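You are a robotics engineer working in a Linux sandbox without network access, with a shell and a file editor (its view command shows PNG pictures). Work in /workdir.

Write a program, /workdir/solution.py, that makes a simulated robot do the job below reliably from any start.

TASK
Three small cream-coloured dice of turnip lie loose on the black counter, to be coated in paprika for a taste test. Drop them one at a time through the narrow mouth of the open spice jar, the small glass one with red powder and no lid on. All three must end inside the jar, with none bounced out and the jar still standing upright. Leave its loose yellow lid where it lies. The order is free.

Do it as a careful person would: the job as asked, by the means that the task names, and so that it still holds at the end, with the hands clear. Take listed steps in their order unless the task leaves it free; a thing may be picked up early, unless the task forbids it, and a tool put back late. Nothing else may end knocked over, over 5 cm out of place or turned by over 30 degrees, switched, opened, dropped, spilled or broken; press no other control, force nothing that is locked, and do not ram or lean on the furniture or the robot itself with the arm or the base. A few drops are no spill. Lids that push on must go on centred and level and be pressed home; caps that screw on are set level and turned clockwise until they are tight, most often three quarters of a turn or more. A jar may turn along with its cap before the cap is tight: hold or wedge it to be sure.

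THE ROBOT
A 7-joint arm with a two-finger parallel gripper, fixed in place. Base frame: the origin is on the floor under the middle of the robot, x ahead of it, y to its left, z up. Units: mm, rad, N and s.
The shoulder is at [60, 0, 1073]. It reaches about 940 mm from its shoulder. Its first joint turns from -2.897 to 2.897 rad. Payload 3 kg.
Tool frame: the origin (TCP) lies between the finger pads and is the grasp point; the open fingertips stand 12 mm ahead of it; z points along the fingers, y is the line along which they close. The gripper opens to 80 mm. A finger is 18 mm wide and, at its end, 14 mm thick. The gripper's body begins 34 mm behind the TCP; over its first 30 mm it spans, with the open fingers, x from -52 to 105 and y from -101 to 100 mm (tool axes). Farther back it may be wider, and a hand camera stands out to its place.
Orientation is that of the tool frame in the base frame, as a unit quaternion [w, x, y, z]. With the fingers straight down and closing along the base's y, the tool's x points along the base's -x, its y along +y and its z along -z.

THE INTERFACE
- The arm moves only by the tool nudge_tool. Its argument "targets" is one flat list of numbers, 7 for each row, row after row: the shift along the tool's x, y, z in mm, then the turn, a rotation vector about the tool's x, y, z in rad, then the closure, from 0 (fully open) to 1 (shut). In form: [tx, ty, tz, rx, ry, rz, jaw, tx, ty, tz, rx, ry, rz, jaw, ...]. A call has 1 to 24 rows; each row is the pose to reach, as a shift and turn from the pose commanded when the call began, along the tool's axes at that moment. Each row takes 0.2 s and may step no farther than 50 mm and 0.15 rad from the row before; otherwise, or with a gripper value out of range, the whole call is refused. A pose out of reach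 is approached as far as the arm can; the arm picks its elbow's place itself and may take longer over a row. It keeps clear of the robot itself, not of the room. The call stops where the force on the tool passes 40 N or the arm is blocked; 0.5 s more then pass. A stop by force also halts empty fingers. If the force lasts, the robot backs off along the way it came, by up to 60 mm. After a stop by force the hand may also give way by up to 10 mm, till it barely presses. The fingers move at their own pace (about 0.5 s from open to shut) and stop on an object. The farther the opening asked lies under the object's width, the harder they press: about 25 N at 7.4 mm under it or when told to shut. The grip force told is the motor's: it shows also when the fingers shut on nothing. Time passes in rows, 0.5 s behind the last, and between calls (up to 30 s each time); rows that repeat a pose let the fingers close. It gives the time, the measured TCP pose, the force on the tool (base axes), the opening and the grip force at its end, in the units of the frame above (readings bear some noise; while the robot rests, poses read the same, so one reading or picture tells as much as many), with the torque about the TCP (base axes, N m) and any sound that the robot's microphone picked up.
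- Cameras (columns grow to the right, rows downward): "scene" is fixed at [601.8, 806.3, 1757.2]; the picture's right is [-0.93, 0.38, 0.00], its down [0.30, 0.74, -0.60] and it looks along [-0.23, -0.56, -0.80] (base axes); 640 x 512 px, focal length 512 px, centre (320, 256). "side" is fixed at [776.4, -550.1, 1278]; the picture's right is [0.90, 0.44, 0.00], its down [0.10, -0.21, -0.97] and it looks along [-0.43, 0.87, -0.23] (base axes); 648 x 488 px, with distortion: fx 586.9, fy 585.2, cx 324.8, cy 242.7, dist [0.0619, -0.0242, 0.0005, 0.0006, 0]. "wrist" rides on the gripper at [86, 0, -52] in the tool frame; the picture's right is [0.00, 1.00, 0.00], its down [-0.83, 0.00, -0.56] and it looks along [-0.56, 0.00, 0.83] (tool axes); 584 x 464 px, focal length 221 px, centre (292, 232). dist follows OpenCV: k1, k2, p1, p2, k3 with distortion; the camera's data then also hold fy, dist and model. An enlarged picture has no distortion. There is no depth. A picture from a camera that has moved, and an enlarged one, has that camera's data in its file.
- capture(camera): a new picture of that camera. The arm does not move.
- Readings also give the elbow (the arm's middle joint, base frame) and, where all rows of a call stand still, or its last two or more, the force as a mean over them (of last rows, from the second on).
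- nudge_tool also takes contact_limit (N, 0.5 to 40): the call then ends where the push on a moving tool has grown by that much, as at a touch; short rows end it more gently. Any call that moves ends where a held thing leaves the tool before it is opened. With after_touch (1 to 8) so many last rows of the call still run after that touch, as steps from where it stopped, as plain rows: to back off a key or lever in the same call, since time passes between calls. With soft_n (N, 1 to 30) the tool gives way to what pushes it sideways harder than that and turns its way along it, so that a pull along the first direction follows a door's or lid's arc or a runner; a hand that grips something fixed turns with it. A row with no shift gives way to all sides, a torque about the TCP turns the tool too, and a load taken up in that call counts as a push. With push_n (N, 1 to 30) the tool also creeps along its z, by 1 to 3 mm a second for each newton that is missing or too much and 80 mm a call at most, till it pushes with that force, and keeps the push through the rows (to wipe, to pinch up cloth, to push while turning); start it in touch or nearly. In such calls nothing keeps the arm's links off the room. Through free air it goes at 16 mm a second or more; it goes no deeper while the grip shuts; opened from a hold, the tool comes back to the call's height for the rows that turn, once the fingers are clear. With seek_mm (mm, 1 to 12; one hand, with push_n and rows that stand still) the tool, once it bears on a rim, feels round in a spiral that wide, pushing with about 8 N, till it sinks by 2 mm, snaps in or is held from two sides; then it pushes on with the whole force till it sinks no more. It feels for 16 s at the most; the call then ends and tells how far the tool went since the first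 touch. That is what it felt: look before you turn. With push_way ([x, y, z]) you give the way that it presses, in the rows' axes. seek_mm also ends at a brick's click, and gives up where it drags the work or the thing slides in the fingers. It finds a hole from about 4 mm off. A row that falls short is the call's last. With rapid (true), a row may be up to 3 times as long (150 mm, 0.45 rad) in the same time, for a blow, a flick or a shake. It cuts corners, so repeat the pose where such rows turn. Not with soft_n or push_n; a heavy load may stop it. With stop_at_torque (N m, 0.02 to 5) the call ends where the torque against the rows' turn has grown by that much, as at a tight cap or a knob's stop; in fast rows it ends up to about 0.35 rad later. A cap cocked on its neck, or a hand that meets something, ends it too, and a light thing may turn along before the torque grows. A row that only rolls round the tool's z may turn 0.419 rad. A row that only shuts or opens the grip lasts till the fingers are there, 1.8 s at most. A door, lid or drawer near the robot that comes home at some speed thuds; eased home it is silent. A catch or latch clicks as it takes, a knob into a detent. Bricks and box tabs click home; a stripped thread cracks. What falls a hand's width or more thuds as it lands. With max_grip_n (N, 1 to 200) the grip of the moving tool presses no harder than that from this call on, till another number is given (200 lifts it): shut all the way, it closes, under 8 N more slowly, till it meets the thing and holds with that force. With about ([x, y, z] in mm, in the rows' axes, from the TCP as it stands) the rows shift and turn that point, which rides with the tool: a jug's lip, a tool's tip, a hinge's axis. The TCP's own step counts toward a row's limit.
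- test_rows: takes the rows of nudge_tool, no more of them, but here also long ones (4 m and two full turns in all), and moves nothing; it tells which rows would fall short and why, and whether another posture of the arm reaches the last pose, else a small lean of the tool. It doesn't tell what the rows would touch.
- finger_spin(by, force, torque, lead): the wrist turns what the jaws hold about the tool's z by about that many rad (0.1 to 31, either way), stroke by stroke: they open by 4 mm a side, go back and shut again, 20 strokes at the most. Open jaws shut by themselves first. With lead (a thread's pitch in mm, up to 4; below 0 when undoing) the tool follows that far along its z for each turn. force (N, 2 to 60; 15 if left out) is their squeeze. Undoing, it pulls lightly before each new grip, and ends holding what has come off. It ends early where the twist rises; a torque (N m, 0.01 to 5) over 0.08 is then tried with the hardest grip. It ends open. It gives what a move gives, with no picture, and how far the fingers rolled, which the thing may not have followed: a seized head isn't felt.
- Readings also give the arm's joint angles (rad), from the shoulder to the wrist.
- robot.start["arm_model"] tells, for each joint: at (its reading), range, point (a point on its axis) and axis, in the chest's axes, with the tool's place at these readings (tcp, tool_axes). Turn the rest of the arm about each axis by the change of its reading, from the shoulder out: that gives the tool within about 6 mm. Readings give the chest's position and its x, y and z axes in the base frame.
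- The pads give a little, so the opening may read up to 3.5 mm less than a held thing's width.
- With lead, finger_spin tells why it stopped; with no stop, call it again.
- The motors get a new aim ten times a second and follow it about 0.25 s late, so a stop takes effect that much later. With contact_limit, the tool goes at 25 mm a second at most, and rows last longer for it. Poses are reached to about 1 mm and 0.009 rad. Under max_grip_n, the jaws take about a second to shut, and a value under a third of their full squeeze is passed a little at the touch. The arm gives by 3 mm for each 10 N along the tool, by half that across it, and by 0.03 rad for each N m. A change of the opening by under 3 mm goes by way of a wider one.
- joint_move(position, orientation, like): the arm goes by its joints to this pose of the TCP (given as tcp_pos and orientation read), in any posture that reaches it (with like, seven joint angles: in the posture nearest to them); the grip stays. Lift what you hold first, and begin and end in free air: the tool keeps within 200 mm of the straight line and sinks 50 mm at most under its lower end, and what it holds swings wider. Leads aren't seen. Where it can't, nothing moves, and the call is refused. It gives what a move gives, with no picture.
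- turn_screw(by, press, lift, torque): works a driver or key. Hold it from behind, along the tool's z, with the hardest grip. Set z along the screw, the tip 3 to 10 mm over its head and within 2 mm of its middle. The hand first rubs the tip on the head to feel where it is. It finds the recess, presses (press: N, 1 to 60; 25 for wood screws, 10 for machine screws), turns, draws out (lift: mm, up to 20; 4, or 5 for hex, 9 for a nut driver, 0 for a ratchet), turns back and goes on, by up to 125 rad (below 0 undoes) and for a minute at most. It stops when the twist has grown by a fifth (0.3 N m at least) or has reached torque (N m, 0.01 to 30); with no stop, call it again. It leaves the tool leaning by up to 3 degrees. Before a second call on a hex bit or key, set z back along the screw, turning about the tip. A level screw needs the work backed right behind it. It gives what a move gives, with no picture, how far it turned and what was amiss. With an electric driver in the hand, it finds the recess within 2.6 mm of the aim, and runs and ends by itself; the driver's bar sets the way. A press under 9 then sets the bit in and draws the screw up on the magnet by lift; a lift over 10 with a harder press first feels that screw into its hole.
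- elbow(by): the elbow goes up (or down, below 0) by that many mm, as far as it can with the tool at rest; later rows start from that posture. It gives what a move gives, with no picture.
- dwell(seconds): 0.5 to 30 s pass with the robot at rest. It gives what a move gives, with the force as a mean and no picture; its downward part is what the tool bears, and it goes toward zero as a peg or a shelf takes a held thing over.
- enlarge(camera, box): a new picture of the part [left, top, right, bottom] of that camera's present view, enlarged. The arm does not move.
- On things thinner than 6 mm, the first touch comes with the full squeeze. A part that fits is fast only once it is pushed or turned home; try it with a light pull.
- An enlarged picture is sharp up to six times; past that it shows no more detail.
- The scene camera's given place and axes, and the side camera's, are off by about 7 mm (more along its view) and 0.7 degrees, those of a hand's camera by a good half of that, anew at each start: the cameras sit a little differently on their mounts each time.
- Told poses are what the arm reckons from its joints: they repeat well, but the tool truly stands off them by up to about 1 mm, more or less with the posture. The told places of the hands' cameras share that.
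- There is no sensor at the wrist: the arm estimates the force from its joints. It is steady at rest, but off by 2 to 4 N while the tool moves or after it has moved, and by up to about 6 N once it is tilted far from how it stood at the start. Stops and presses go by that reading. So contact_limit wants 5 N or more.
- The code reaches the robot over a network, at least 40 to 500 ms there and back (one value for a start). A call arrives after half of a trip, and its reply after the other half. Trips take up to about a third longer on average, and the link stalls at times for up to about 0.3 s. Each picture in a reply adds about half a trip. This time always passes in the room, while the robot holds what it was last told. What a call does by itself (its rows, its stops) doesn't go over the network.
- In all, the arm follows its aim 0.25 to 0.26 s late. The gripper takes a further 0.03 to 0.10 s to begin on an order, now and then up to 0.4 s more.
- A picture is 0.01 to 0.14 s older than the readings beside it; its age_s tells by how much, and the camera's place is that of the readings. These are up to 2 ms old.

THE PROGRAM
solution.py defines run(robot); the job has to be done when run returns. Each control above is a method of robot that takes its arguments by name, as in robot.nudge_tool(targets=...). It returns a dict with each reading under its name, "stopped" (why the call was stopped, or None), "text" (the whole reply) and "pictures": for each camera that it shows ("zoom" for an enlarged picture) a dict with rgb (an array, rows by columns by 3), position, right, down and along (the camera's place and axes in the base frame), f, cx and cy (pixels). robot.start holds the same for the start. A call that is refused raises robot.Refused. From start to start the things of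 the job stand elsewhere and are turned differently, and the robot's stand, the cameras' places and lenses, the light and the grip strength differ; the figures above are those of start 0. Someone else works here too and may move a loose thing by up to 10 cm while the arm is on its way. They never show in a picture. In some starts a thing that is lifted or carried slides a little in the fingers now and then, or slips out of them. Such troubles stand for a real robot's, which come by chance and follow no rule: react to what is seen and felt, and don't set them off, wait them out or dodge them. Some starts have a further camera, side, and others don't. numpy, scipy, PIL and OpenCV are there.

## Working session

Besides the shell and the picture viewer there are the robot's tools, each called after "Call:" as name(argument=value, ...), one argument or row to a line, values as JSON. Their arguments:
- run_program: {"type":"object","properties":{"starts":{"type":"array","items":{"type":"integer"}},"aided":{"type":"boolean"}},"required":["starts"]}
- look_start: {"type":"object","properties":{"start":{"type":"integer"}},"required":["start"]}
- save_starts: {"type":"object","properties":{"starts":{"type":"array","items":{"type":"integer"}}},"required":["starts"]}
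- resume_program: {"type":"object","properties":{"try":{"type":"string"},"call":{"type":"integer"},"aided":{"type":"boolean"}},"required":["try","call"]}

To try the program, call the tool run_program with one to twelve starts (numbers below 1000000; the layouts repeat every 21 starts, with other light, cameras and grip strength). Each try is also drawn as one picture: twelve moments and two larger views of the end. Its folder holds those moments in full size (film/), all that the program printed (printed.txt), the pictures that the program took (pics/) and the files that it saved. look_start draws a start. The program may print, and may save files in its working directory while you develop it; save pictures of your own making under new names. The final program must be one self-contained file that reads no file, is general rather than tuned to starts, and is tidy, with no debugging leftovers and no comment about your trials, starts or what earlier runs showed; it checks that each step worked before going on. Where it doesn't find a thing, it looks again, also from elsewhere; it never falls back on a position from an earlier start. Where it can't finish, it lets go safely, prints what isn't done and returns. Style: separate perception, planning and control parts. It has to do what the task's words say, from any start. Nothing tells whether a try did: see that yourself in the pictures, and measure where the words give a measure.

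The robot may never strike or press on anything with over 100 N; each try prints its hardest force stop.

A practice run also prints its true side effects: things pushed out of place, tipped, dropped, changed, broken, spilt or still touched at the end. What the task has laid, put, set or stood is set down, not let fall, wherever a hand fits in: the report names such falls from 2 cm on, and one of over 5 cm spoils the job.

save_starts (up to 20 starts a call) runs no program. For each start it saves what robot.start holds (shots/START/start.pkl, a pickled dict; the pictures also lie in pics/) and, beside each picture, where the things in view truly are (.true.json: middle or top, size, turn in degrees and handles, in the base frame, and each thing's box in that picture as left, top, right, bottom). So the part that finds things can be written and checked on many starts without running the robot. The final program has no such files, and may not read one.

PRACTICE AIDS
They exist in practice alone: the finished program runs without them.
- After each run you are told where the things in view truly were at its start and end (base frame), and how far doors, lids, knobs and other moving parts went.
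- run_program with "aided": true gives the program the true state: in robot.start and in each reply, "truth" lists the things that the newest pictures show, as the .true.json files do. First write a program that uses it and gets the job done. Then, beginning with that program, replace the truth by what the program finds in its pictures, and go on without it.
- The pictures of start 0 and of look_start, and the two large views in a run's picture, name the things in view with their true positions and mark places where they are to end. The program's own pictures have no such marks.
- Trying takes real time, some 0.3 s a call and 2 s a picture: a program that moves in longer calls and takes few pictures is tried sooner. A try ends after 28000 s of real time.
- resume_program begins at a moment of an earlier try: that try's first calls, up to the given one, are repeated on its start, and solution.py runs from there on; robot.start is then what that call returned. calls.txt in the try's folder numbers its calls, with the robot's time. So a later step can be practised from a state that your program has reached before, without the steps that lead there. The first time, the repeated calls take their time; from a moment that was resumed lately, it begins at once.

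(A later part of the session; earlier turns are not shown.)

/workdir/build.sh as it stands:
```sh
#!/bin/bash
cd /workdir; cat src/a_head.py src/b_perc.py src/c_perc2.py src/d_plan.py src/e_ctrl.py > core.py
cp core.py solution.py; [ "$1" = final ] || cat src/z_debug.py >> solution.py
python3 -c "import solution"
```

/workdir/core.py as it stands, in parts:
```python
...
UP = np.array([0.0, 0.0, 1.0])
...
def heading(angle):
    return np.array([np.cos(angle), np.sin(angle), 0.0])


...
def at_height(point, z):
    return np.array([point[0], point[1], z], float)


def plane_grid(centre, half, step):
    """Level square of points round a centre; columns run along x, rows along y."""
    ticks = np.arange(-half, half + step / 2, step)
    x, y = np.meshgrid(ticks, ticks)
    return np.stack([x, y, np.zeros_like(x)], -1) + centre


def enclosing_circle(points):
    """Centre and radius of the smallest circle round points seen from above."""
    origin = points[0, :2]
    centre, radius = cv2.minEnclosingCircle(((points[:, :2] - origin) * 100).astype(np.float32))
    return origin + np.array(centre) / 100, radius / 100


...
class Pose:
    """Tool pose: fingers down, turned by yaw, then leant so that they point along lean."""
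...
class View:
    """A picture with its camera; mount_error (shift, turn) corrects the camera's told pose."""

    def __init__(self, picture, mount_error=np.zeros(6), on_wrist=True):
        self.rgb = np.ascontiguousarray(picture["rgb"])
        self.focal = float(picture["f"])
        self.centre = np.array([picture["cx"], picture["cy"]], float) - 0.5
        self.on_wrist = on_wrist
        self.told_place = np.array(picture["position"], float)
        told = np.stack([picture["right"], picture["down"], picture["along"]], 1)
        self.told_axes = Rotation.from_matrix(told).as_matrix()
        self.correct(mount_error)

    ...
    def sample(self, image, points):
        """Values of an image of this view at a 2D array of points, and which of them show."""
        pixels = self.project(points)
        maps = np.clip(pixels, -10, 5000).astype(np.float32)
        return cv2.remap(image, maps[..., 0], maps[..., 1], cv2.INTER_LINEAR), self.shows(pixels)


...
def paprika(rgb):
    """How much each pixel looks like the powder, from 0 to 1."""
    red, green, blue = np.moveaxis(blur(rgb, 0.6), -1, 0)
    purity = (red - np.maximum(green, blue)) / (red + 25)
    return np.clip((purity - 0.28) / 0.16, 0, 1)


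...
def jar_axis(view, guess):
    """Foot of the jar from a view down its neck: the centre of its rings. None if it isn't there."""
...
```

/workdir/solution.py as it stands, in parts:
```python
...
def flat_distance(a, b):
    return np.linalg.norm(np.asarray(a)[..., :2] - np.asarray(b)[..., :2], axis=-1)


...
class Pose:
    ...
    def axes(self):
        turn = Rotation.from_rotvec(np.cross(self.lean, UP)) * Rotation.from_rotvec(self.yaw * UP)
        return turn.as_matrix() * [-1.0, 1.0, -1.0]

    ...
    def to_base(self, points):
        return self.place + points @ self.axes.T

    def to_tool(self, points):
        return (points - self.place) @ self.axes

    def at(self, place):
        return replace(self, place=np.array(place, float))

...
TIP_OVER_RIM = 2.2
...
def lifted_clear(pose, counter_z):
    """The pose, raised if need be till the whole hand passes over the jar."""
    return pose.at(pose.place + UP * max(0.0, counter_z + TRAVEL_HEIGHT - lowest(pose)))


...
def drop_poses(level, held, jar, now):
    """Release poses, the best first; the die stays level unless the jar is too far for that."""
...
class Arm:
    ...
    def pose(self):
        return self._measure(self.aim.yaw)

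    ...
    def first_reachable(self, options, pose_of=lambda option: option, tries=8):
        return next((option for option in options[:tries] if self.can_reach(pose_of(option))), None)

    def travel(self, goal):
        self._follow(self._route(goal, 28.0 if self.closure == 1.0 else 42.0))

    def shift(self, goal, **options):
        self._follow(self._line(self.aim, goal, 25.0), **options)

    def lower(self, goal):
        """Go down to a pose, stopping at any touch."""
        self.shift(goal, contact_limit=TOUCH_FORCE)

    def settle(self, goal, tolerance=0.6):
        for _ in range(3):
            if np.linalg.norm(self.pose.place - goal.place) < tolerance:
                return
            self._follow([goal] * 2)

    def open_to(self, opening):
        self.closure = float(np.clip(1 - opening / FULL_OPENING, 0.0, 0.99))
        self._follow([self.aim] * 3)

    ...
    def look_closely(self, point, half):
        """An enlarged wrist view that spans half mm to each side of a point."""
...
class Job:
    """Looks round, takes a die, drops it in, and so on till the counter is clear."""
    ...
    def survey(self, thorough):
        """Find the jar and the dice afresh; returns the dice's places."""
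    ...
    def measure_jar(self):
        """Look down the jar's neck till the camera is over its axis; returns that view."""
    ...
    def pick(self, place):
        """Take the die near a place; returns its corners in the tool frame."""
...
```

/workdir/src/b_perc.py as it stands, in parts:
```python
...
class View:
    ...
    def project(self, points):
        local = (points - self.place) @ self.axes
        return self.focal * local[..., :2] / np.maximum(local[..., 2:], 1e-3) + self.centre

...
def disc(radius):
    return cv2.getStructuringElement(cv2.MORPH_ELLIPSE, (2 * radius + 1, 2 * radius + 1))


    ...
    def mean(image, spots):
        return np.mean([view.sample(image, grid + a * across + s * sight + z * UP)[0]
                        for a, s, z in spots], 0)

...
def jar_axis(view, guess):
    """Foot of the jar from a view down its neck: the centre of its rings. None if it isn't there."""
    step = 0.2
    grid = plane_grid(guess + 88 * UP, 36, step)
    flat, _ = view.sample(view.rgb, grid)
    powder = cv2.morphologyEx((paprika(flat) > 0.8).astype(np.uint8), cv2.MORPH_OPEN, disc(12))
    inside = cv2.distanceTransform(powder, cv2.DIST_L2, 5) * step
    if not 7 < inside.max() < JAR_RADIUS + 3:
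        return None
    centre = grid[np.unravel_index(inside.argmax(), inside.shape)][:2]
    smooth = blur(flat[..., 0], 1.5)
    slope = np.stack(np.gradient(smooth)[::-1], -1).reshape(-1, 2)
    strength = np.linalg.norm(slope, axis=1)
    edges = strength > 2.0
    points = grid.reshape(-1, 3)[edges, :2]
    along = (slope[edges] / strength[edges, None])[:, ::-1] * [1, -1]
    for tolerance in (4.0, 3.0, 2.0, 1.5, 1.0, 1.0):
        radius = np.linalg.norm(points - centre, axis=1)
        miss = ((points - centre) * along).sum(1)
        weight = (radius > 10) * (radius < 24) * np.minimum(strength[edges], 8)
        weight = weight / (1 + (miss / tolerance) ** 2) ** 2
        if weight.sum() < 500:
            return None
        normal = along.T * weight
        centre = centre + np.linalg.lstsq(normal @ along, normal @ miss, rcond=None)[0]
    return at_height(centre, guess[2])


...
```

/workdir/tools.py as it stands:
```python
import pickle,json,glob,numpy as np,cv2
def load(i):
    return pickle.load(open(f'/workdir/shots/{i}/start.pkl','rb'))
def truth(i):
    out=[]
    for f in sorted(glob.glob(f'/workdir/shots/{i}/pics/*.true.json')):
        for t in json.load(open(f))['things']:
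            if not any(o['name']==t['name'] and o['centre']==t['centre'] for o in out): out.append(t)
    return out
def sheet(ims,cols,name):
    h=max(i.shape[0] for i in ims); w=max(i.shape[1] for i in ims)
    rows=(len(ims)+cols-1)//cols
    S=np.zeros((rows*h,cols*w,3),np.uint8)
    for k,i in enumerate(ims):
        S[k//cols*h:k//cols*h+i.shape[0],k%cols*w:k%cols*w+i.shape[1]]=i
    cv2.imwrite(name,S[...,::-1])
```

Call:
run_program(
  starts=[17,11,10],
)

```text
start 17: the program ran to its end; ended at 219 s after 168 calls; force stops 0; side effects: none; picture: runs/008_start17/film.png
truly, at the start (base frame, mm): turnip chunk middle [362.0, 621.0, 918.0], turned 22.0 degrees; paprika jar middle [257.0, 538.0, 960.0], turned -177.0 degrees; turnip chunk middle [346.0, 482.0, 917.0], turned 17.0 degrees; turnip chunk middle [244.0, 428.0, 918.0], turned 168.0 degrees; lid middle [445.0, 445.0, 919.0], turned -45.0 degrees
truly, at the end (base frame, mm): turnip chunk middle [249.0, 543.0, 946.0], turned 60.0 degrees; paprika jar middle [257.0, 538.0, 960.0], turned -177.0 degrees; turnip chunk middle [251.0, 538.0, 934.0], turned 8.0 degrees; turnip chunk middle [255.0, 541.0, 922.0], turned -141.0 degrees; lid middle [445.0, 445.0, 919.0], turned -45.0 degrees
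truly, parts that move: front right knob turns from 0 (shut) to 240 (open) degrees: 0 at the start, 0 to 0 on the way, 0 at the end; top utensil unit drawer slides from 0 (shut) to 475 (open) mm: 0 at the start, 0 to 0 on the way, 0 at the end; oven temperature dial turns from 0 (shut) to 260 (open) degrees: 0 at the start, 0 to 0 on the way, 0 at the end; back right knob turns from 0 (shut) to 240 (open) degrees: 0 at the start, 0 to 0 on the way, 0 at the end; second utensil unit drawer slides from 0 (shut) to 475 (open) mm: 0 at the start, 0 to 0 on the way, 0 at the end
  cal [0.7 2.4 0.2] [-0.13 -0.52 -0.28] 910.72
  survey t 29.0 jar [250. 540.] [[245.0, 426.0], [345.0, 482.0], [361.0, 620.0]]
  views 4 dia 26.1 t 45.9
die at [245.9 428.4], 21.2 mm wide
  grip w 20.1 F 8.0 roll 17 lean 0 t 61.1
heard None
1 of 3 dice dropped in, jar at [256.3 538.8]
  survey t 85.6 jar [255. 540.] [[345.0, 482.0], [361.0, 619.0]]
  views 4 dia 24.3 t 102.7
die at [344.1 482.4], 18.4 mm wide
  grip w 18.0 F 7.5 roll 65 lean 0 t 124.2
heard None
2 of 3 dice dropped in, jar at [256.3 538.9]
  survey t 147.0 jar [260. 545.] [[361.0, 619.0]]
  views 4 dia 24.2 t 168.9
die at [362.8 620.9], 17.9 mm wide
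  grip w 17.4 F 6.9 roll -3 lean 0 t 194.0
heard None
3 of 3 dice dropped in, jar at [255.9 538.7]
  survey t 218.6 jar [255. 540.] []
done: all three dice are in the jar

start 11: the program ran to its end; ended at 440 s after 332 calls; force stops 0; side effects: none; picture: runs/008_start11/film.png
truly, at the start (base frame, mm): turnip chunk middle [15.0, 619.0, 918.0], turned 161.0 degrees; paprika jar middle [132.0, 511.0, 960.0], turned 138.0 degrees; turnip chunk middle [145.0, 709.0, 917.0], turned -120.0 degrees; turnip chunk middle [104.0, 563.0, 918.0], turned -123.0 degrees
truly, at the end (base frame, mm): turnip chunk middle [130.0, 509.0, 922.0], turned 48.0 degrees; paprika jar middle [132.0, 511.0, 960.0], turned 139.0 degrees; turnip chunk middle [135.0, 503.0, 941.0], turned -154.0 degrees; turnip chunk middle [131.0, 510.0, 1013.0], turned -119.0 degrees; lamb piece middle [601.0, 496.0, 952.0], turned -43.0 degrees; lamb piece middle [569.0, 499.0, 932.0], turned -75.0 degrees; lamb piece middle [605.0, 462.0, 933.0], turned -15.0 degrees; lid middle [339.0, 481.0, 919.0], turned -45.0 degrees; lamb piece middle [613.0, 545.0, 958.0], turned -164.0 degrees; lamb piece middle [652.0, 502.0, 951.0], turned 86.0 degrees; lamb piece middle [619.0, 511.0, 932.0], turned 73.0 degrees; lamb piece middle [579.0, 550.0, 930.0], turned -135.0 degrees; lamb piece middle [656.0, 476.0, 931.0], turned 47.0 degrees; side plate middle [619.0, 513.0, 920.0], turned -45.0 degrees; lamb piece middle [671.0, 527.0, 929.0], turned 105.0 degrees; spoon rest middle [516.0, 636.0, 924.0], turned 48.0 degrees
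truly, parts that move: top utensil unit drawer slides from 0 (shut) to 475 (open) mm: 0 at the start, 0 to 0 on the way, 0 at the end; front right knob turns from 0 (shut) to 240 (open) degrees: 0 at the start, 0 to 0 on the way, 0 at the end; back right knob turns from 0 (shut) to 240 (open) degrees: 0 at the start, 0 to 0 on the way, 0 at the end; warming knob turns from 0 (shut) to 240 (open) degrees: 0 at the start, 0 to 0 on the way, 0 at the end; oven temperature dial turns from 0 (shut) to 260 (open) degrees: 0 at the start, 0 to 0 on the way, 0 at the end; second utensil unit drawer slides from 0 (shut) to 475 (open) mm: 0 at the start, 0 to 0 on the way, 0 at the end
  cal [-3.3 -0.9 -2.4] [-0.06 -0.42  0.05] 910.01
  survey t 31.0 jar [125. 520.] [[14.0, 618.0], [144.0, 709.0], [105.0, 564.0]]
  views 4 dia 24.8 t 48.3
die at [ 13.8 619.3], 18.1 mm wide
  grip w 17.2 F 5.3 roll 101 lean 0 t 68.4
heard None
1 of 3 dice dropped in, jar at [130.9 509.7]
  unreachable [ -77.  486. 1290.] 0 [ 0. -0. -0.]
  survey t 99.6 jar [130. 520.] [[144.0, 709.0]]
  views 4 dia 24.9 t 116.1
die at [144.5 709.7], 16.4 mm wide
  grip w 15.2 F 4.7 roll 9 lean 0 t 139.6
setback: the jar's mouth could not be measured
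  survey t 202.0 jar [130. 515.] [[59.0, 644.0], [105.0, 565.0]]
  views 4 dia 24.8 t 222.8
die at [ 59.2 644.6], 16.5 mm wide
  grip w 15.2 F 5.1 roll 9 lean 0 t 246.7
setback: the jar is not in sight
  survey t 279.6 jar [130. 515.] [[117.0, 673.0], [105.0, 565.0]]
  views 4 dia 24.8 t 298.9
die at [117.7 673.6], 16.5 mm wide
  grip w 15.2 F 3.7 roll 9 lean 0 t 325.2
heard None
2 of 3 dice dropped in, jar at [130.7 510.2]
  survey t 357.4 jar [130. 515.] [[105.0, 565.0]]
  views 4 dia 26.3 t 372.7
die at [104.  564.6], 20.4 mm wide
  grip w 19.2 F 4.5 roll 5 lean 44 t 396.6
heard None
setback: the jar is not in sight
  unreachable [ -72.  487. 1290.] 0 [ 0. -0. -0.]
setback: the jar is not in sight
  unreachable [ -72.  487. 1290.] 0 [ 0. -0. -0.]
  unreachable [-240.  473. 1210.] 0 [  8. -12.  -0.]
  survey t 439.8 jar [130. 510.] []
not done: only 2 of 3 dice are known to be in the jar

start 10: the program ran to its end; ended at 1688 s after 1058 calls; force stops 0; side effects: turnip was dropped, not set down; picture: runs/008_start10/film.png
truly, at the start (base frame, mm): turnip chunk middle [79.0, 909.0, 918.0], turned -29.0 degrees; paprika jar middle [228.0, 589.0, 960.0], turned -122.0 degrees; turnip chunk middle [31.0, 778.0, 917.0], turned 161.0 degrees; turnip chunk middle [314.0, 757.0, 918.0], turned 67.0 degrees
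truly, at the end (base frame, mm): turnip chunk middle [33.0, 170.0, 54.0], turned 69.0 degrees; paprika jar middle [228.0, 589.0, 960.0], turned -122.0 degrees; turnip chunk middle [311.0, 462.0, 917.0], turned 140.0 degrees; turnip chunk middle [228.0, 590.0, 1014.0], turned 116.0 degrees; lid middle [410.0, 552.0, 919.0], turned -45.0 degrees; spoon rest middle [587.0, 707.0, 924.0], turned 48.0 degrees
truly, parts that move: top utensil unit drawer slides from 0 (shut) to 475 (open) mm: 0 at the start, 0 to 0 on the way, 0 at the end; front right knob turns from 0 (shut) to 240 (open) degrees: 0 at the start, 0 to 0 on the way, 0 at the end; back right knob turns from 0 (shut) to 240 (open) degrees: 0 at the start, 0 to 0 on the way, 0 at the end; second utensil unit drawer slides from 0 (shut) to 475 (open) mm: 0 at the start, 0 to 0 on the way, 0 at the end; warming knob turns from 0 (shut) to 240 (open) degrees: 0 at the start, 0 to 0 on the way, 0 at the end; oven temperature dial turns from 0 (shut) to 260 (open) degrees: 0 at the start, 0 to 0 on the way, 0 at the end; store cupboard door turns from 0 (shut) to 108 (open) degrees: 0 at the start, 0 to 0 on the way, 0 at the end
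4.5 684.3], 16.1 mm wide
  grip w 15.4 F 4.5 roll 101 lean 0 t 319.8
setback: the jar's mouth could not be measured
  survey t 397.1 jar [230. 590.] [[297.0, 459.0], [79.0, 905.0]]
  views 4 dia 24.5 t 413.5
die at [298.2 459.3], 16.5 mm wide
  grip w 15.4 F 5.0 roll -75 lean 0 t 437.9
setback: the jar's mouth could not be measured
  survey t 511.0 jar [230. 585.] [[93.0, 682.0], [79.0, 905.0]]
  views 4 dia 24.0 t 533.4
die at [ 79.2 907.4], 19.9 mm wide
  grip w 18.6 F 6.8 roll 157 lean 49 t 553.2
setback: stopped in row 10: the held thing left the tool; the commanded pose is now the measured one
  survey t 619.5 jar [230. 590.] [[94.0, 682.0]]
  views 4 dia 24.4 t 640.1
die at [ 94.1 682.2], 16.4 mm wide
  grip w 15.4 F 7.7 roll 101 lean 0 t 660.9
setback: the jar's mouth could not be measured
  survey t 738.3 jar [230. 585.] [[323.0, 457.0]]
  views 4 dia 24.4 t 756.3
die at [324.  457.4], 16.1 mm wide
  grip w 15.4 F 7.6 roll 105 lean 0 t 775.5
setback: the jar's mouth could not be measured
  survey t 857.4 jar [230. 590.] [[102.0, 684.0]]
  views 4 dia 24.6 t 880.0
die at [103.3 684.6], 16.1 mm wide
  grip w 15.0 F 8.5 roll 105 lean 0 t 900.7
setback: the jar's mouth could not be measured
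  survey t 978.0 jar [230. 585.] [[306.0, 461.0]]
  views 4 dia 24.4 t 994.6
die at [306.2 460.8], 16.1 mm wide
  grip w 15.4 F 7.5 roll 105 lean 0 t 1014.4
setback: the jar's mouth could not be measured
  survey t 1095.3 jar [230. 590.] [[108.0, 688.0]]
  views 4 dia 24.4 t 1116.3
die at [108.5 688.7], 16.3 mm wide
  grip w 15.4 F 5.5 roll 109 lean 0 t 1137.0
setback: the jar's mouth could not be measured
  survey t 1214.9 jar [225. 590.] [[310.0, 456.0]]
  views 4 dia 24.3 t 1232.2
die at [311.9 456.1], 16.5 mm wide
  grip w 15.4 F 7.6 roll 109 lean 0 t 1251.2
setback: the jar's mouth could not be measured
  survey t 1332.5 jar [230. 585.] [[95.0, 683.0]]
  views 4 dia 24.5 t 1354.5
die at [ 95.6 683.7], 16.3 mm wide
  grip w 15.4 F 6.3 roll 109 lean 0 t 1373.1
setback: the jar's mouth could not be measured
  survey t 1452.4 jar [230. 585.] [[311.0, 459.0]]
  views 4 dia 24.5 t 1469.5
die at [312.5 459. ], 16.3 mm wide
  grip w 15.4 F 7.5 roll 109 lean 0 t 1492.5
setback: the jar's mouth could not be measured
  survey t 1576.0 jar [230. 585.] [[99.0, 684.0]]
  views 4 dia 24.5 t 1598.7
die at [ 99.7 684.3], 16.4 mm wide
  grip w 15.4 F 4.6 roll 109 lean 0 t 1622.3
setback: the jar's mouth could not be measured
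not done: only 0 of 3 dice are known to be in the jar
```

```bash
cd /workdir; cat > dbg.py <<'E'
from tools import *
import core
from core import *
def loadlog(r):
    L=pickle.load(open(glob.glob(f'/workdir/runs/{r}/log.pkl')[0],'rb'))
    for l in L:
        if l['kind']=='pic':
            l['pic']['rgb']=cv2.imdecode(l['pic']['rgb'],1); l['V']=View(l['pic'],l['err'] if l['on_wrist'] else np.zeros(6),l['on_wrist']); l['P']=Pose(*l['pose'])
    return L
def thumb(l,s=.4,im=None,txt=''):
    im=cv2.resize(l['V'].rgb if im is None else im,None,fx=s,fy=s,interpolation=cv2.INTER_AREA)
    cv2.putText(im,f"{l['who'][:9]} {l['t']:.0f} {txt}",(2,12),0,.42,(0,255,0),1); return im
E
head -12 runs/008_start10/printed.txt; python3 -c "
from dbg import *
A=loadlog('008_start11'); B=loadlog('008_start10')
a=[l for l in A if l['kind']=='pic' and l['t']>390 and l['zoom']][:6]
b=[l for l in B if l['kind']=='pic' and l['t']>55 and l['zoom'] and l['who']!='study_die'][:6]
c=[l for l in A if l['kind']=='pic' and 140<l['t']<290 and l['who']=='measure_jar'][:6]
sheet([thumb(l,.55) for l in a+b+c],6,'pics/a.png')"
```

```text
  cal [-0.8  1.4  2.3] [-0.15 -0.33  0.14] 909.59
  survey t 31.9 jar [225. 585.] [[312.0, 753.0], [33.0, 777.0], [79.0, 904.0]]
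  views 4 dia 26.2 t 48.1
die at [313.2 754.2], 19.8 mm wide
  grip w 18.6 F 7.0 roll 25 lean -10 t 68.5
heard None
setback: the jar's mouth could not be measured
  survey t 144.6 jar [230. 590.] [[33.0, 777.0], [79.0, 905.0]]
  views 4 dia 24.4 t 170.1
die at [ 33.  777.7], 16.3 mm wide
  grip w 15.0 F 7.4 roll 101 lean 0 t 191.3
setback: the jar's mouth could not be measured
```

View /workdir/pics/a.png

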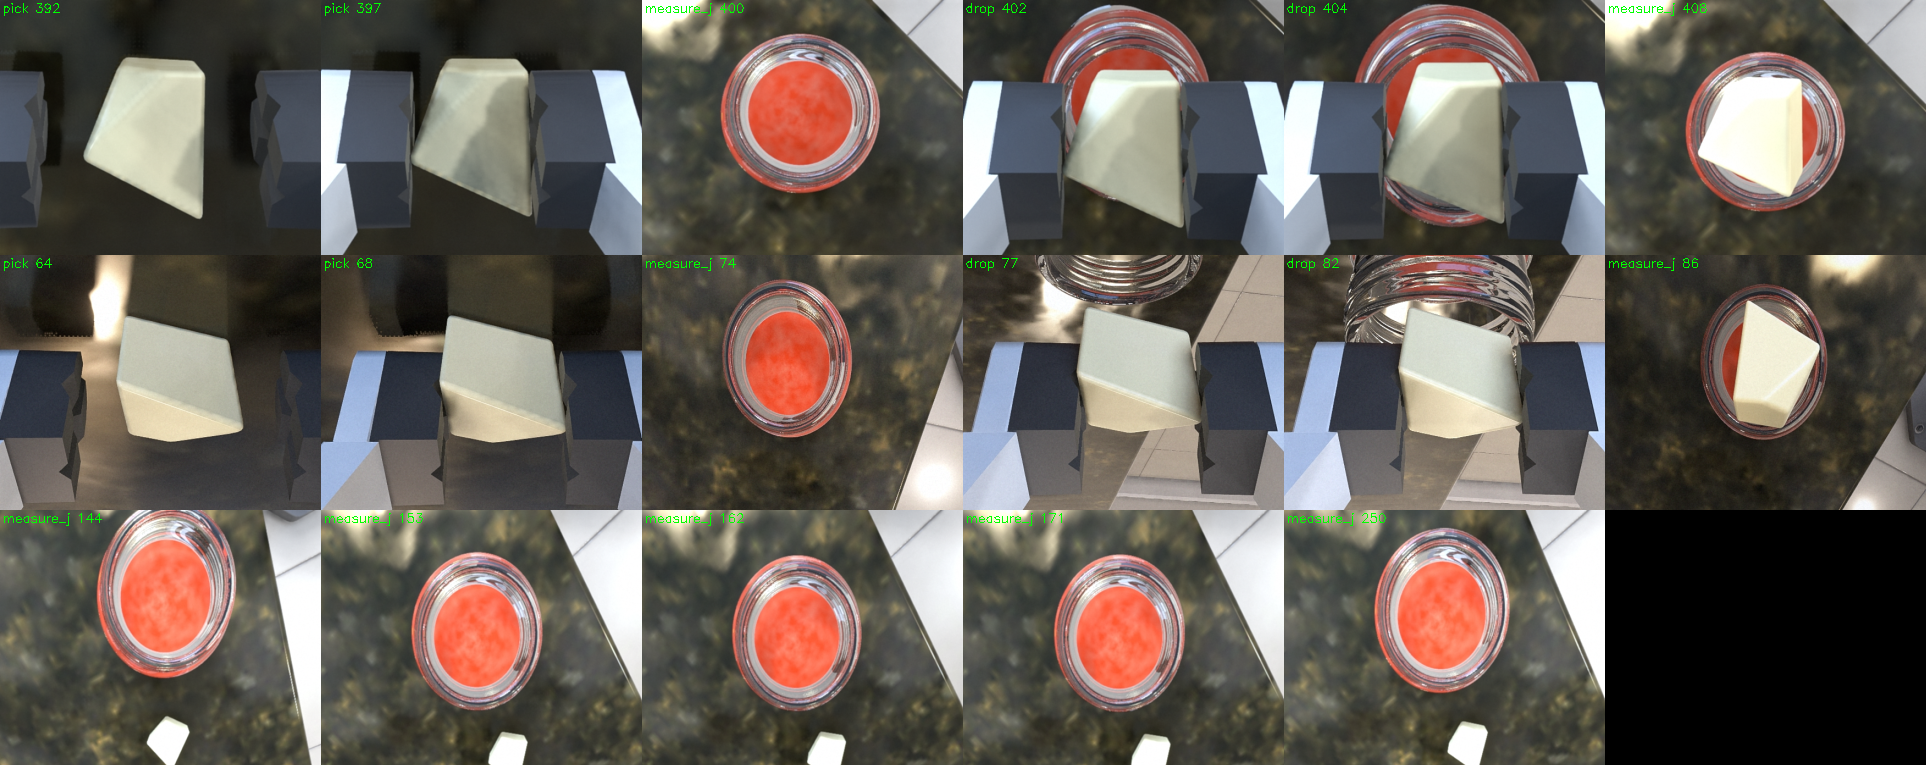

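```bash
cd /workdir; python3 -c "
from dbg import *
A=loadlog('008_start11'); B=loadlog('008_start10')
ims=[]
for L,ts in((A,(400,408)),(B,(74,86))):
  for k,t in enumerate(ts):
    l=min([l for l in L if l['kind']=='pic' and l['who']=='measure_jar'],key=lambda l:abs(l['t']-t)); V=l['V']
    if k==0: ax=jar_axis(V,at_height(V.place,l['z'])); print(ax,V.place)
    g=plane_grid(ax+100*UP,24,.1); f,_=V.sample(V.rgb,g)
    for r in(13,14,15,16,17,18):
        for a in range(0,360,45): cv2.ellipse(f,(240,240),(r*10,r*10),0,a,a+12,(0,255,0) if r!=15 else (0,0,255),1)
    ims.append(f)
sheet(ims,4,'pics/a.png')
for l in [l for l in A if l['kind']=='pic' and 140<l['t']<290 and l['who']=='measure_jar'][:3]:
    V=l['V']; g=plane_grid(np.array([131,510,998.]),36,.2); f,_=V.sample(V.rgb,g); print(f[180,180],paprika(f)[180,180],(paprika(f)>.8).sum()*.04,jar_axis(V,np.array([131,510,910.])),V.place,l['args'])
"
```

```text
[130.96717169 510.14463584 910.0088561 ] [ 133.56756976  513.26863726 1139.71421054]
[228.28625131 588.28613292 909.59239794] [ 224.10066387  585.87998333 1118.48042354]
[253 127  95] 1.0 494.52000000000004 None [ 132.50427245  517.65913818 1121.28098743] (array([ 130.       ,  520.       , 1010.0088561]), 28)
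[255 139 110] 0.8521071 489.40000000000003 None [ 133.28086229  508.13274102 1121.56056655] (array([ 130.       ,  510.       , 1010.0088561]), 28)
[253 114  86] 1.0 497.16 None [ 134.17528509  507.63589849 1122.0775658 ] (array([ 130.       ,  510.       , 1010.0088561]), 28)
```

View /workdir/pics/a.png

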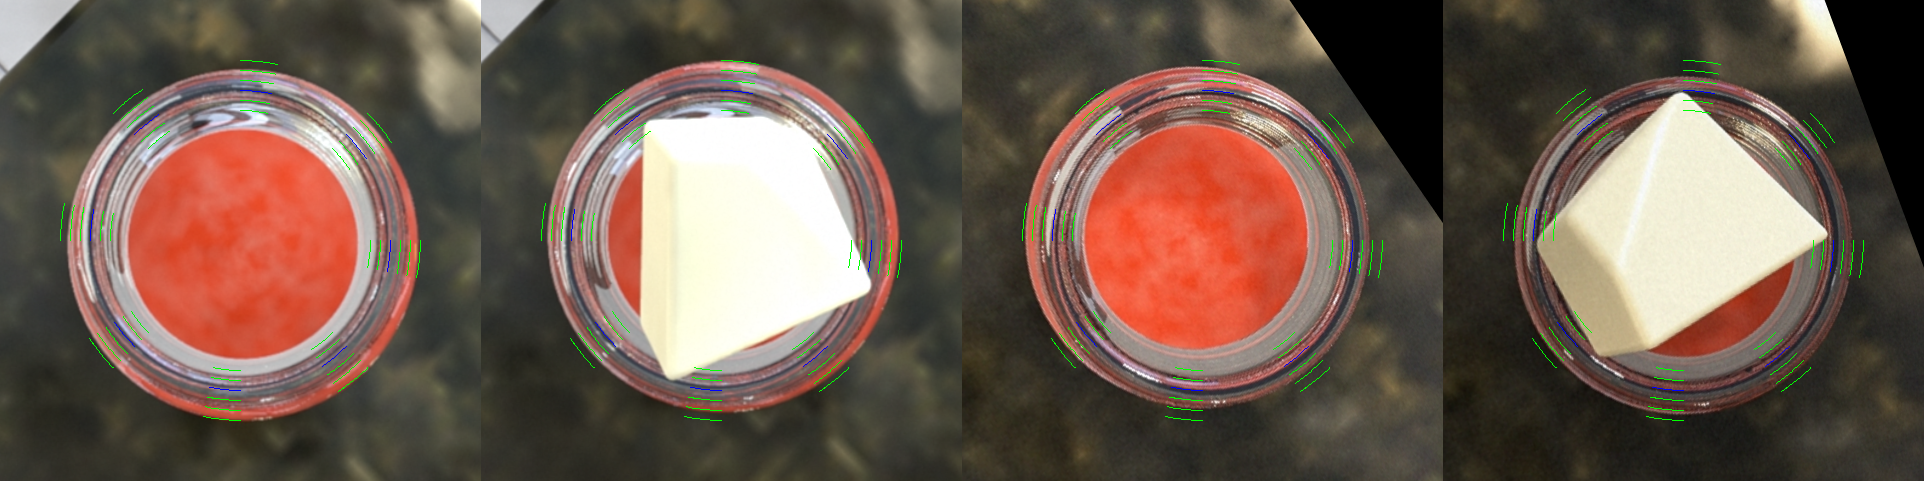

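```bash
cd /workdir; cat > t_cyl.py <<'E'
from dbg import *
def dia(P,d):
    a=np.cross(d,[.3,.1,.9]);a/=np.linalg.norm(a);b=np.cross(d,a); return 2*enclosing_circle(np.c_[P@a,P@b])[1]
M=pickle.load(open('models.pkl','rb'))
for P,cl in zip(M,(118,124,120)):
    print('az:  '+' '.join(f'{a:4d}' for a in range(0,360,15)),' closing',cl)
    for t in (0,10,20,30,45,60,75,90):
        print(f'{t:3d}: '+' '.join(f'{dia(P,np.sin(np.radians(t))*heading(np.radians(a))+np.cos(np.radians(t))*UP):4.1f}' for a in range(0,360,15)))
E
python3 t_cyl.py
```

```text
az:     0   15   30   45   60   75   90  105  120  135  150  165  180  195  210  225  240  255  270  285  300  315  330  345  closing 118
  0: 23.8 23.8 23.8 23.8 23.8 23.8 23.8 23.8 23.8 23.8 23.8 23.8 23.8 23.8 23.8 23.8 23.8 23.8 23.8 23.8 23.8 23.8 23.8 23.8
 10: 24.5 24.7 24.9 24.9 24.9 24.8 24.7 24.4 24.1 23.8 23.7 23.5 23.3 23.1 23.1 23.1 23.1 23.1 23.2 23.3 23.5 23.7 23.9 24.2
 20: 25.4 25.7 25.8 25.9 25.8 25.7 25.5 25.2 24.8 24.1 23.6 23.6 23.6 23.5 23.4 23.4 23.4 23.3 23.2 23.2 23.4 23.9 24.3 24.9
 30: 26.0 26.2 26.2 26.2 26.2 26.2 26.0 25.8 25.3 24.6 24.3 24.4 24.6 24.5 24.4 24.1 23.7 23.4 23.4 23.5 23.9 24.4 24.9 25.6
 45: 26.2 26.0 25.7 25.6 25.6 25.9 26.2 26.2 25.9 25.2 25.0 25.1 25.1 25.2 25.2 24.9 24.5 24.2 23.8 23.7 24.3 25.0 25.7 26.2
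 60: 25.6 24.7 24.1 23.9 24.0 24.7 25.3 26.0 26.2 25.7 25.3 25.0 24.8 24.7 24.9 24.9 24.6 24.4 24.4 24.0 24.7 25.4 26.2 26.1
 75: 24.3 23.7 22.9 23.1 23.7 24.4 24.7 25.1 26.1 26.1 25.3 24.5 24.2 23.4 23.5 24.2 24.7 24.6 24.4 24.5 24.9 26.0 26.2 25.5
 90: 24.0 23.1 21.9 23.0 24.3 24.8 24.4 24.7 25.6 26.2 25.8 24.6 24.0 23.1 21.9 23.0 24.3 24.8 24.4 24.7 25.6 26.2 25.8 24.6
az:     0   15   30   45   60   75   90  105  120  135  150  165  180  195  210  225  240  255  270  285  300  315  330  345  closing 124
  0: 23.2 23.2 23.2 23.2 23.2 23.2 23.2 23.2 23.2 23.2 23.2 23.2 23.2 23.2 23.2 23.2 23.2 23.2 23.2 23.2 23.2 23.2 23.2 23.2
 10: 22.9 22.6 22.6 22.7 22.8 22.8 22.7 22.6 22.5 22.8 23.1 23.4 23.6 23.9 24.1 24.2 24.3 24.3 24.2 24.2 24.0 23.8 23.5 23.2
 20: 23.0 23.1 23.4 23.5 23.6 23.6 23.5 23.4 23.2 22.9 23.2 23.7 24.2 24.5 24.7 24.7 24.7 24.7 24.7 24.7 24.5 24.3 23.8 23.2
 30: 23.2 23.6 23.8 23.8 23.8 23.7 23.8 23.8 23.8 23.5 23.6 24.1 24.6 24.8 24.8 24.7 24.6 24.5 24.6 24.7 24.7 24.6 24.1 23.3
 45: 23.6 23.7 23.5 23.2 23.0 22.9 23.1 23.6 23.9 23.9 24.0 24.4 24.8 24.7 24.2 23.7 23.4 23.4 23.3 23.8 24.5 24.7 24.5 23.7
 60: 23.7 23.2 22.4 22.2 22.4 22.4 22.9 23.1 23.2 23.7 23.9 24.6 24.6 23.8 22.6 22.8 23.1 22.8 22.8 22.5 23.4 24.5 24.7 24.0
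 75: 23.4 22.1 20.9 21.4 22.2 22.5 23.1 22.6 21.9 23.1 24.0 24.7 24.2 22.5 20.8 21.6 22.8 23.1 22.4 21.9 22.1 23.8 24.7 24.4
 90: 23.5 21.2 19.2 20.2 22.0 23.0 22.9 21.7 22.0 22.9 24.5 24.7 23.5 21.2 19.2 20.2 22.0 23.0 22.9 21.7 22.0 22.9 24.5 24.7
az:     0   15   30   45   60   75   90  105  120  135  150  165  180  195  210  225  240  255  270  285  300  315  330  345  closing 120
  0: 25.4 25.4 25.4 25.4 25.4 25.4 25.4 25.4 25.4 25.4 25.4 25.4 25.4 25.4 25.4 25.4 25.4 25.4 25.4 25.4 25.4 25.4 25.4 25.4
 10: 26.4 26.4 26.6 26.7 26.8 26.7 26.6 26.4 26.1 25.8 25.4 25.2 25.0 25.0 25.1 25.2 25.3 25.2 25.4 25.6 25.9 26.2 26.4 26.4
 20: 27.6 27.4 27.4 27.5 27.6 27.5 27.4 27.3 26.9 26.3 25.6 25.1 25.3 25.6 25.7 25.7 25.7 25.9 26.4 26.9 27.1 27.2 27.5 27.6
 30: 28.2 28.0 27.7 27.6 27.6 27.6 27.7 27.6 27.4 26.9 25.9 25.2 25.6 25.8 25.7 25.8 26.3 26.5 27.2 27.7 28.0 28.0 28.1 28.2
 45: 28.1 28.0 27.7 27.2 26.4 26.5 26.9 27.4 27.7 27.4 26.5 25.6 25.7 25.4 25.3 26.0 26.5 27.0 27.9 28.3 28.4 28.2 28.0 28.1
 60: 27.5 26.9 27.2 27.4 26.8 25.6 25.6 26.1 27.3 27.7 27.1 25.9 25.4 25.2 25.2 25.4 25.9 27.1 27.7 27.7 27.5 27.1 27.2 27.8
 75: 26.5 24.9 26.1 27.1 27.3 26.4 24.5 24.9 26.2 27.5 27.5 26.2 25.2 25.2 24.9 24.8 26.6 27.3 27.0 26.2 25.6 26.1 27.5 27.5
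 90: 25.2 24.9 24.5 26.2 27.2 27.2 25.9 24.4 25.1 27.0 27.7 27.0 25.2 24.9 24.5 26.2 27.2 27.2 25.9 24.4 25.1 27.0 27.7 27.0
```

```bash
cd /workdir; python3 - <<'E'
s=open('src/b_perc.py').read()
s=s.replace('''    powder = cv2.morphologyEx((paprika(flat) > 0.8).astype(np.uint8), cv2.MORPH_OPEN, disc(12))
''','''    powder = cv2.morphologyEx((paprika(flat) > 0.35).astype(np.uint8), cv2.MORPH_CLOSE, disc(3))
''')
open('src/b_perc.py','w').write(s)
E
./build.sh; cat >> solution.py <<'E'
TIP_OVER_COUNTER=8.0; TIP_OVER_RIM=2.0
def run(robot):
    job=Job(robot); arm=job.arm; out=[]
    T=robot.start['truth']; big=[t for t in T if t['name']=='turnip chunk' and t['size'][0]==22][0]
    places=job.survey(False); held=job.pick(min(places,key=lambda p:flat_distance(p,big['centre'])))
    job.measure_jar(); print(job.jar)
    release=arm.first_reachable(drop_poses(job.level,held,job.jar,arm.aim))
    def fixed(tag):
        d=dict(tag=tag,p=arm.pose.place,rel=release.to_tool(arm.pose.place),axes=release.axes,jar=job.jar)
        for cam in('side','scene'):
            V=View(robot.start['pictures'][cam],on_wrist=False); c=job.jar+88*UP; u=V.project(c); h=45
            d[cam]=robot.enlarge(camera=cam,box=[int(u[0]-h),int(u[1]-h),int(u[0]+h),int(u[1]+h)])['pictures']['zoom']
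        d['wrist']=arm.look_closely(release.to_base(held).mean(0)+arm.pose.place-release.place,24).rgb
        out.append(d)
    arm.travel(lifted_clear(release,arm.counter_z)); arm.settle(arm.aim); fixed('above')
    arm.lower(release.at(release.place+8*UP)); arm.settle(release.at(release.place+8*UP),.3); arm.lower(release); fixed('in')
    for ax in (0,1):
        for d in (1,2,3,0,-1,-2,-3,0):
            g=release.at(release.place+d*release.axes[:,ax]); arm.shift(g); fixed((ax,d))
    arm.open_to(arm.opening+12); arm.shift(lifted_clear(release,arm.counter_z)); fixed('after')
    _pk.dump(out,open('out.pkl','wb')); _pk.dump(_LOG,open('log.pkl','wb'))
E
```

```text
(no output)
```

Call:
run_program(
  starts=[17],
  aided=true,
)

```text
start 17: the program ran to its end; ended at 111 s after 131 calls; force stops 0; side effects: none; picture: runs/009_start17/film.png
truly, at the start (base frame, mm): turnip chunk middle [362.0, 621.0, 918.0], turned 22.0 degrees; paprika jar middle [257.0, 538.0, 960.0], turned -177.0 degrees; turnip chunk middle [346.0, 482.0, 917.0], turned 17.0 degrees; turnip chunk middle [244.0, 428.0, 918.0], turned 168.0 degrees; lid middle [445.0, 445.0, 919.0], turned -45.0 degrees
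truly, at the end (base frame, mm): turnip chunk middle [362.0, 621.0, 918.0], turned 22.0 degrees; paprika jar middle [257.0, 538.0, 960.0], turned -177.0 degrees; turnip chunk middle [346.0, 482.0, 917.0], turned 17.0 degrees; turnip chunk middle [256.0, 541.0, 922.0], turned -145.0 degrees; lid middle [445.0, 445.0, 919.0], turned -45.0 degrees; front right knob middle [184.0, 891.0, 930.0], turned to 0.0 degrees (shut 0.0, open 240.0); steel bowl middle [503.0, 881.0, 949.0], turned -45.0 degrees
truly, parts that move: front right knob turns from 0 (shut) to 240 (open) degrees: 0 at the start, 0 to 0 on the way, 0 at the end; top utensil unit drawer slides from 0 (shut) to 475 (open) mm: 0 at the start, 0 to 0 on the way, 0 at the end; oven temperature dial turns from 0 (shut) to 260 (open) degrees: 0 at the start, 0 to 0 on the way, 0 at the end; back right knob turns from 0 (shut) to 240 (open) degrees: 0 at the start, 0 to 0 on the way, 0 at the end; second utensil unit drawer slides from 0 (shut) to 475 (open) mm: 0 at the start, 0 to 0 on the way, 0 at the end
  cal [0.4 2.2 0.1] [-0.17 -0.48 -0.29] 910.68
  survey t 29.1 jar [250. 540.] [[345.0, 482.0], [361.0, 620.0], [245.0, 427.0]]
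  views 4 dia 26.3 t 46.6
die at [246.  428.4], 20.7 mm wide
  grip w 20.1 F 5.6 roll 16 lean 0 t 63.9
[256.52190806 538.72291398 910.67698948]
```

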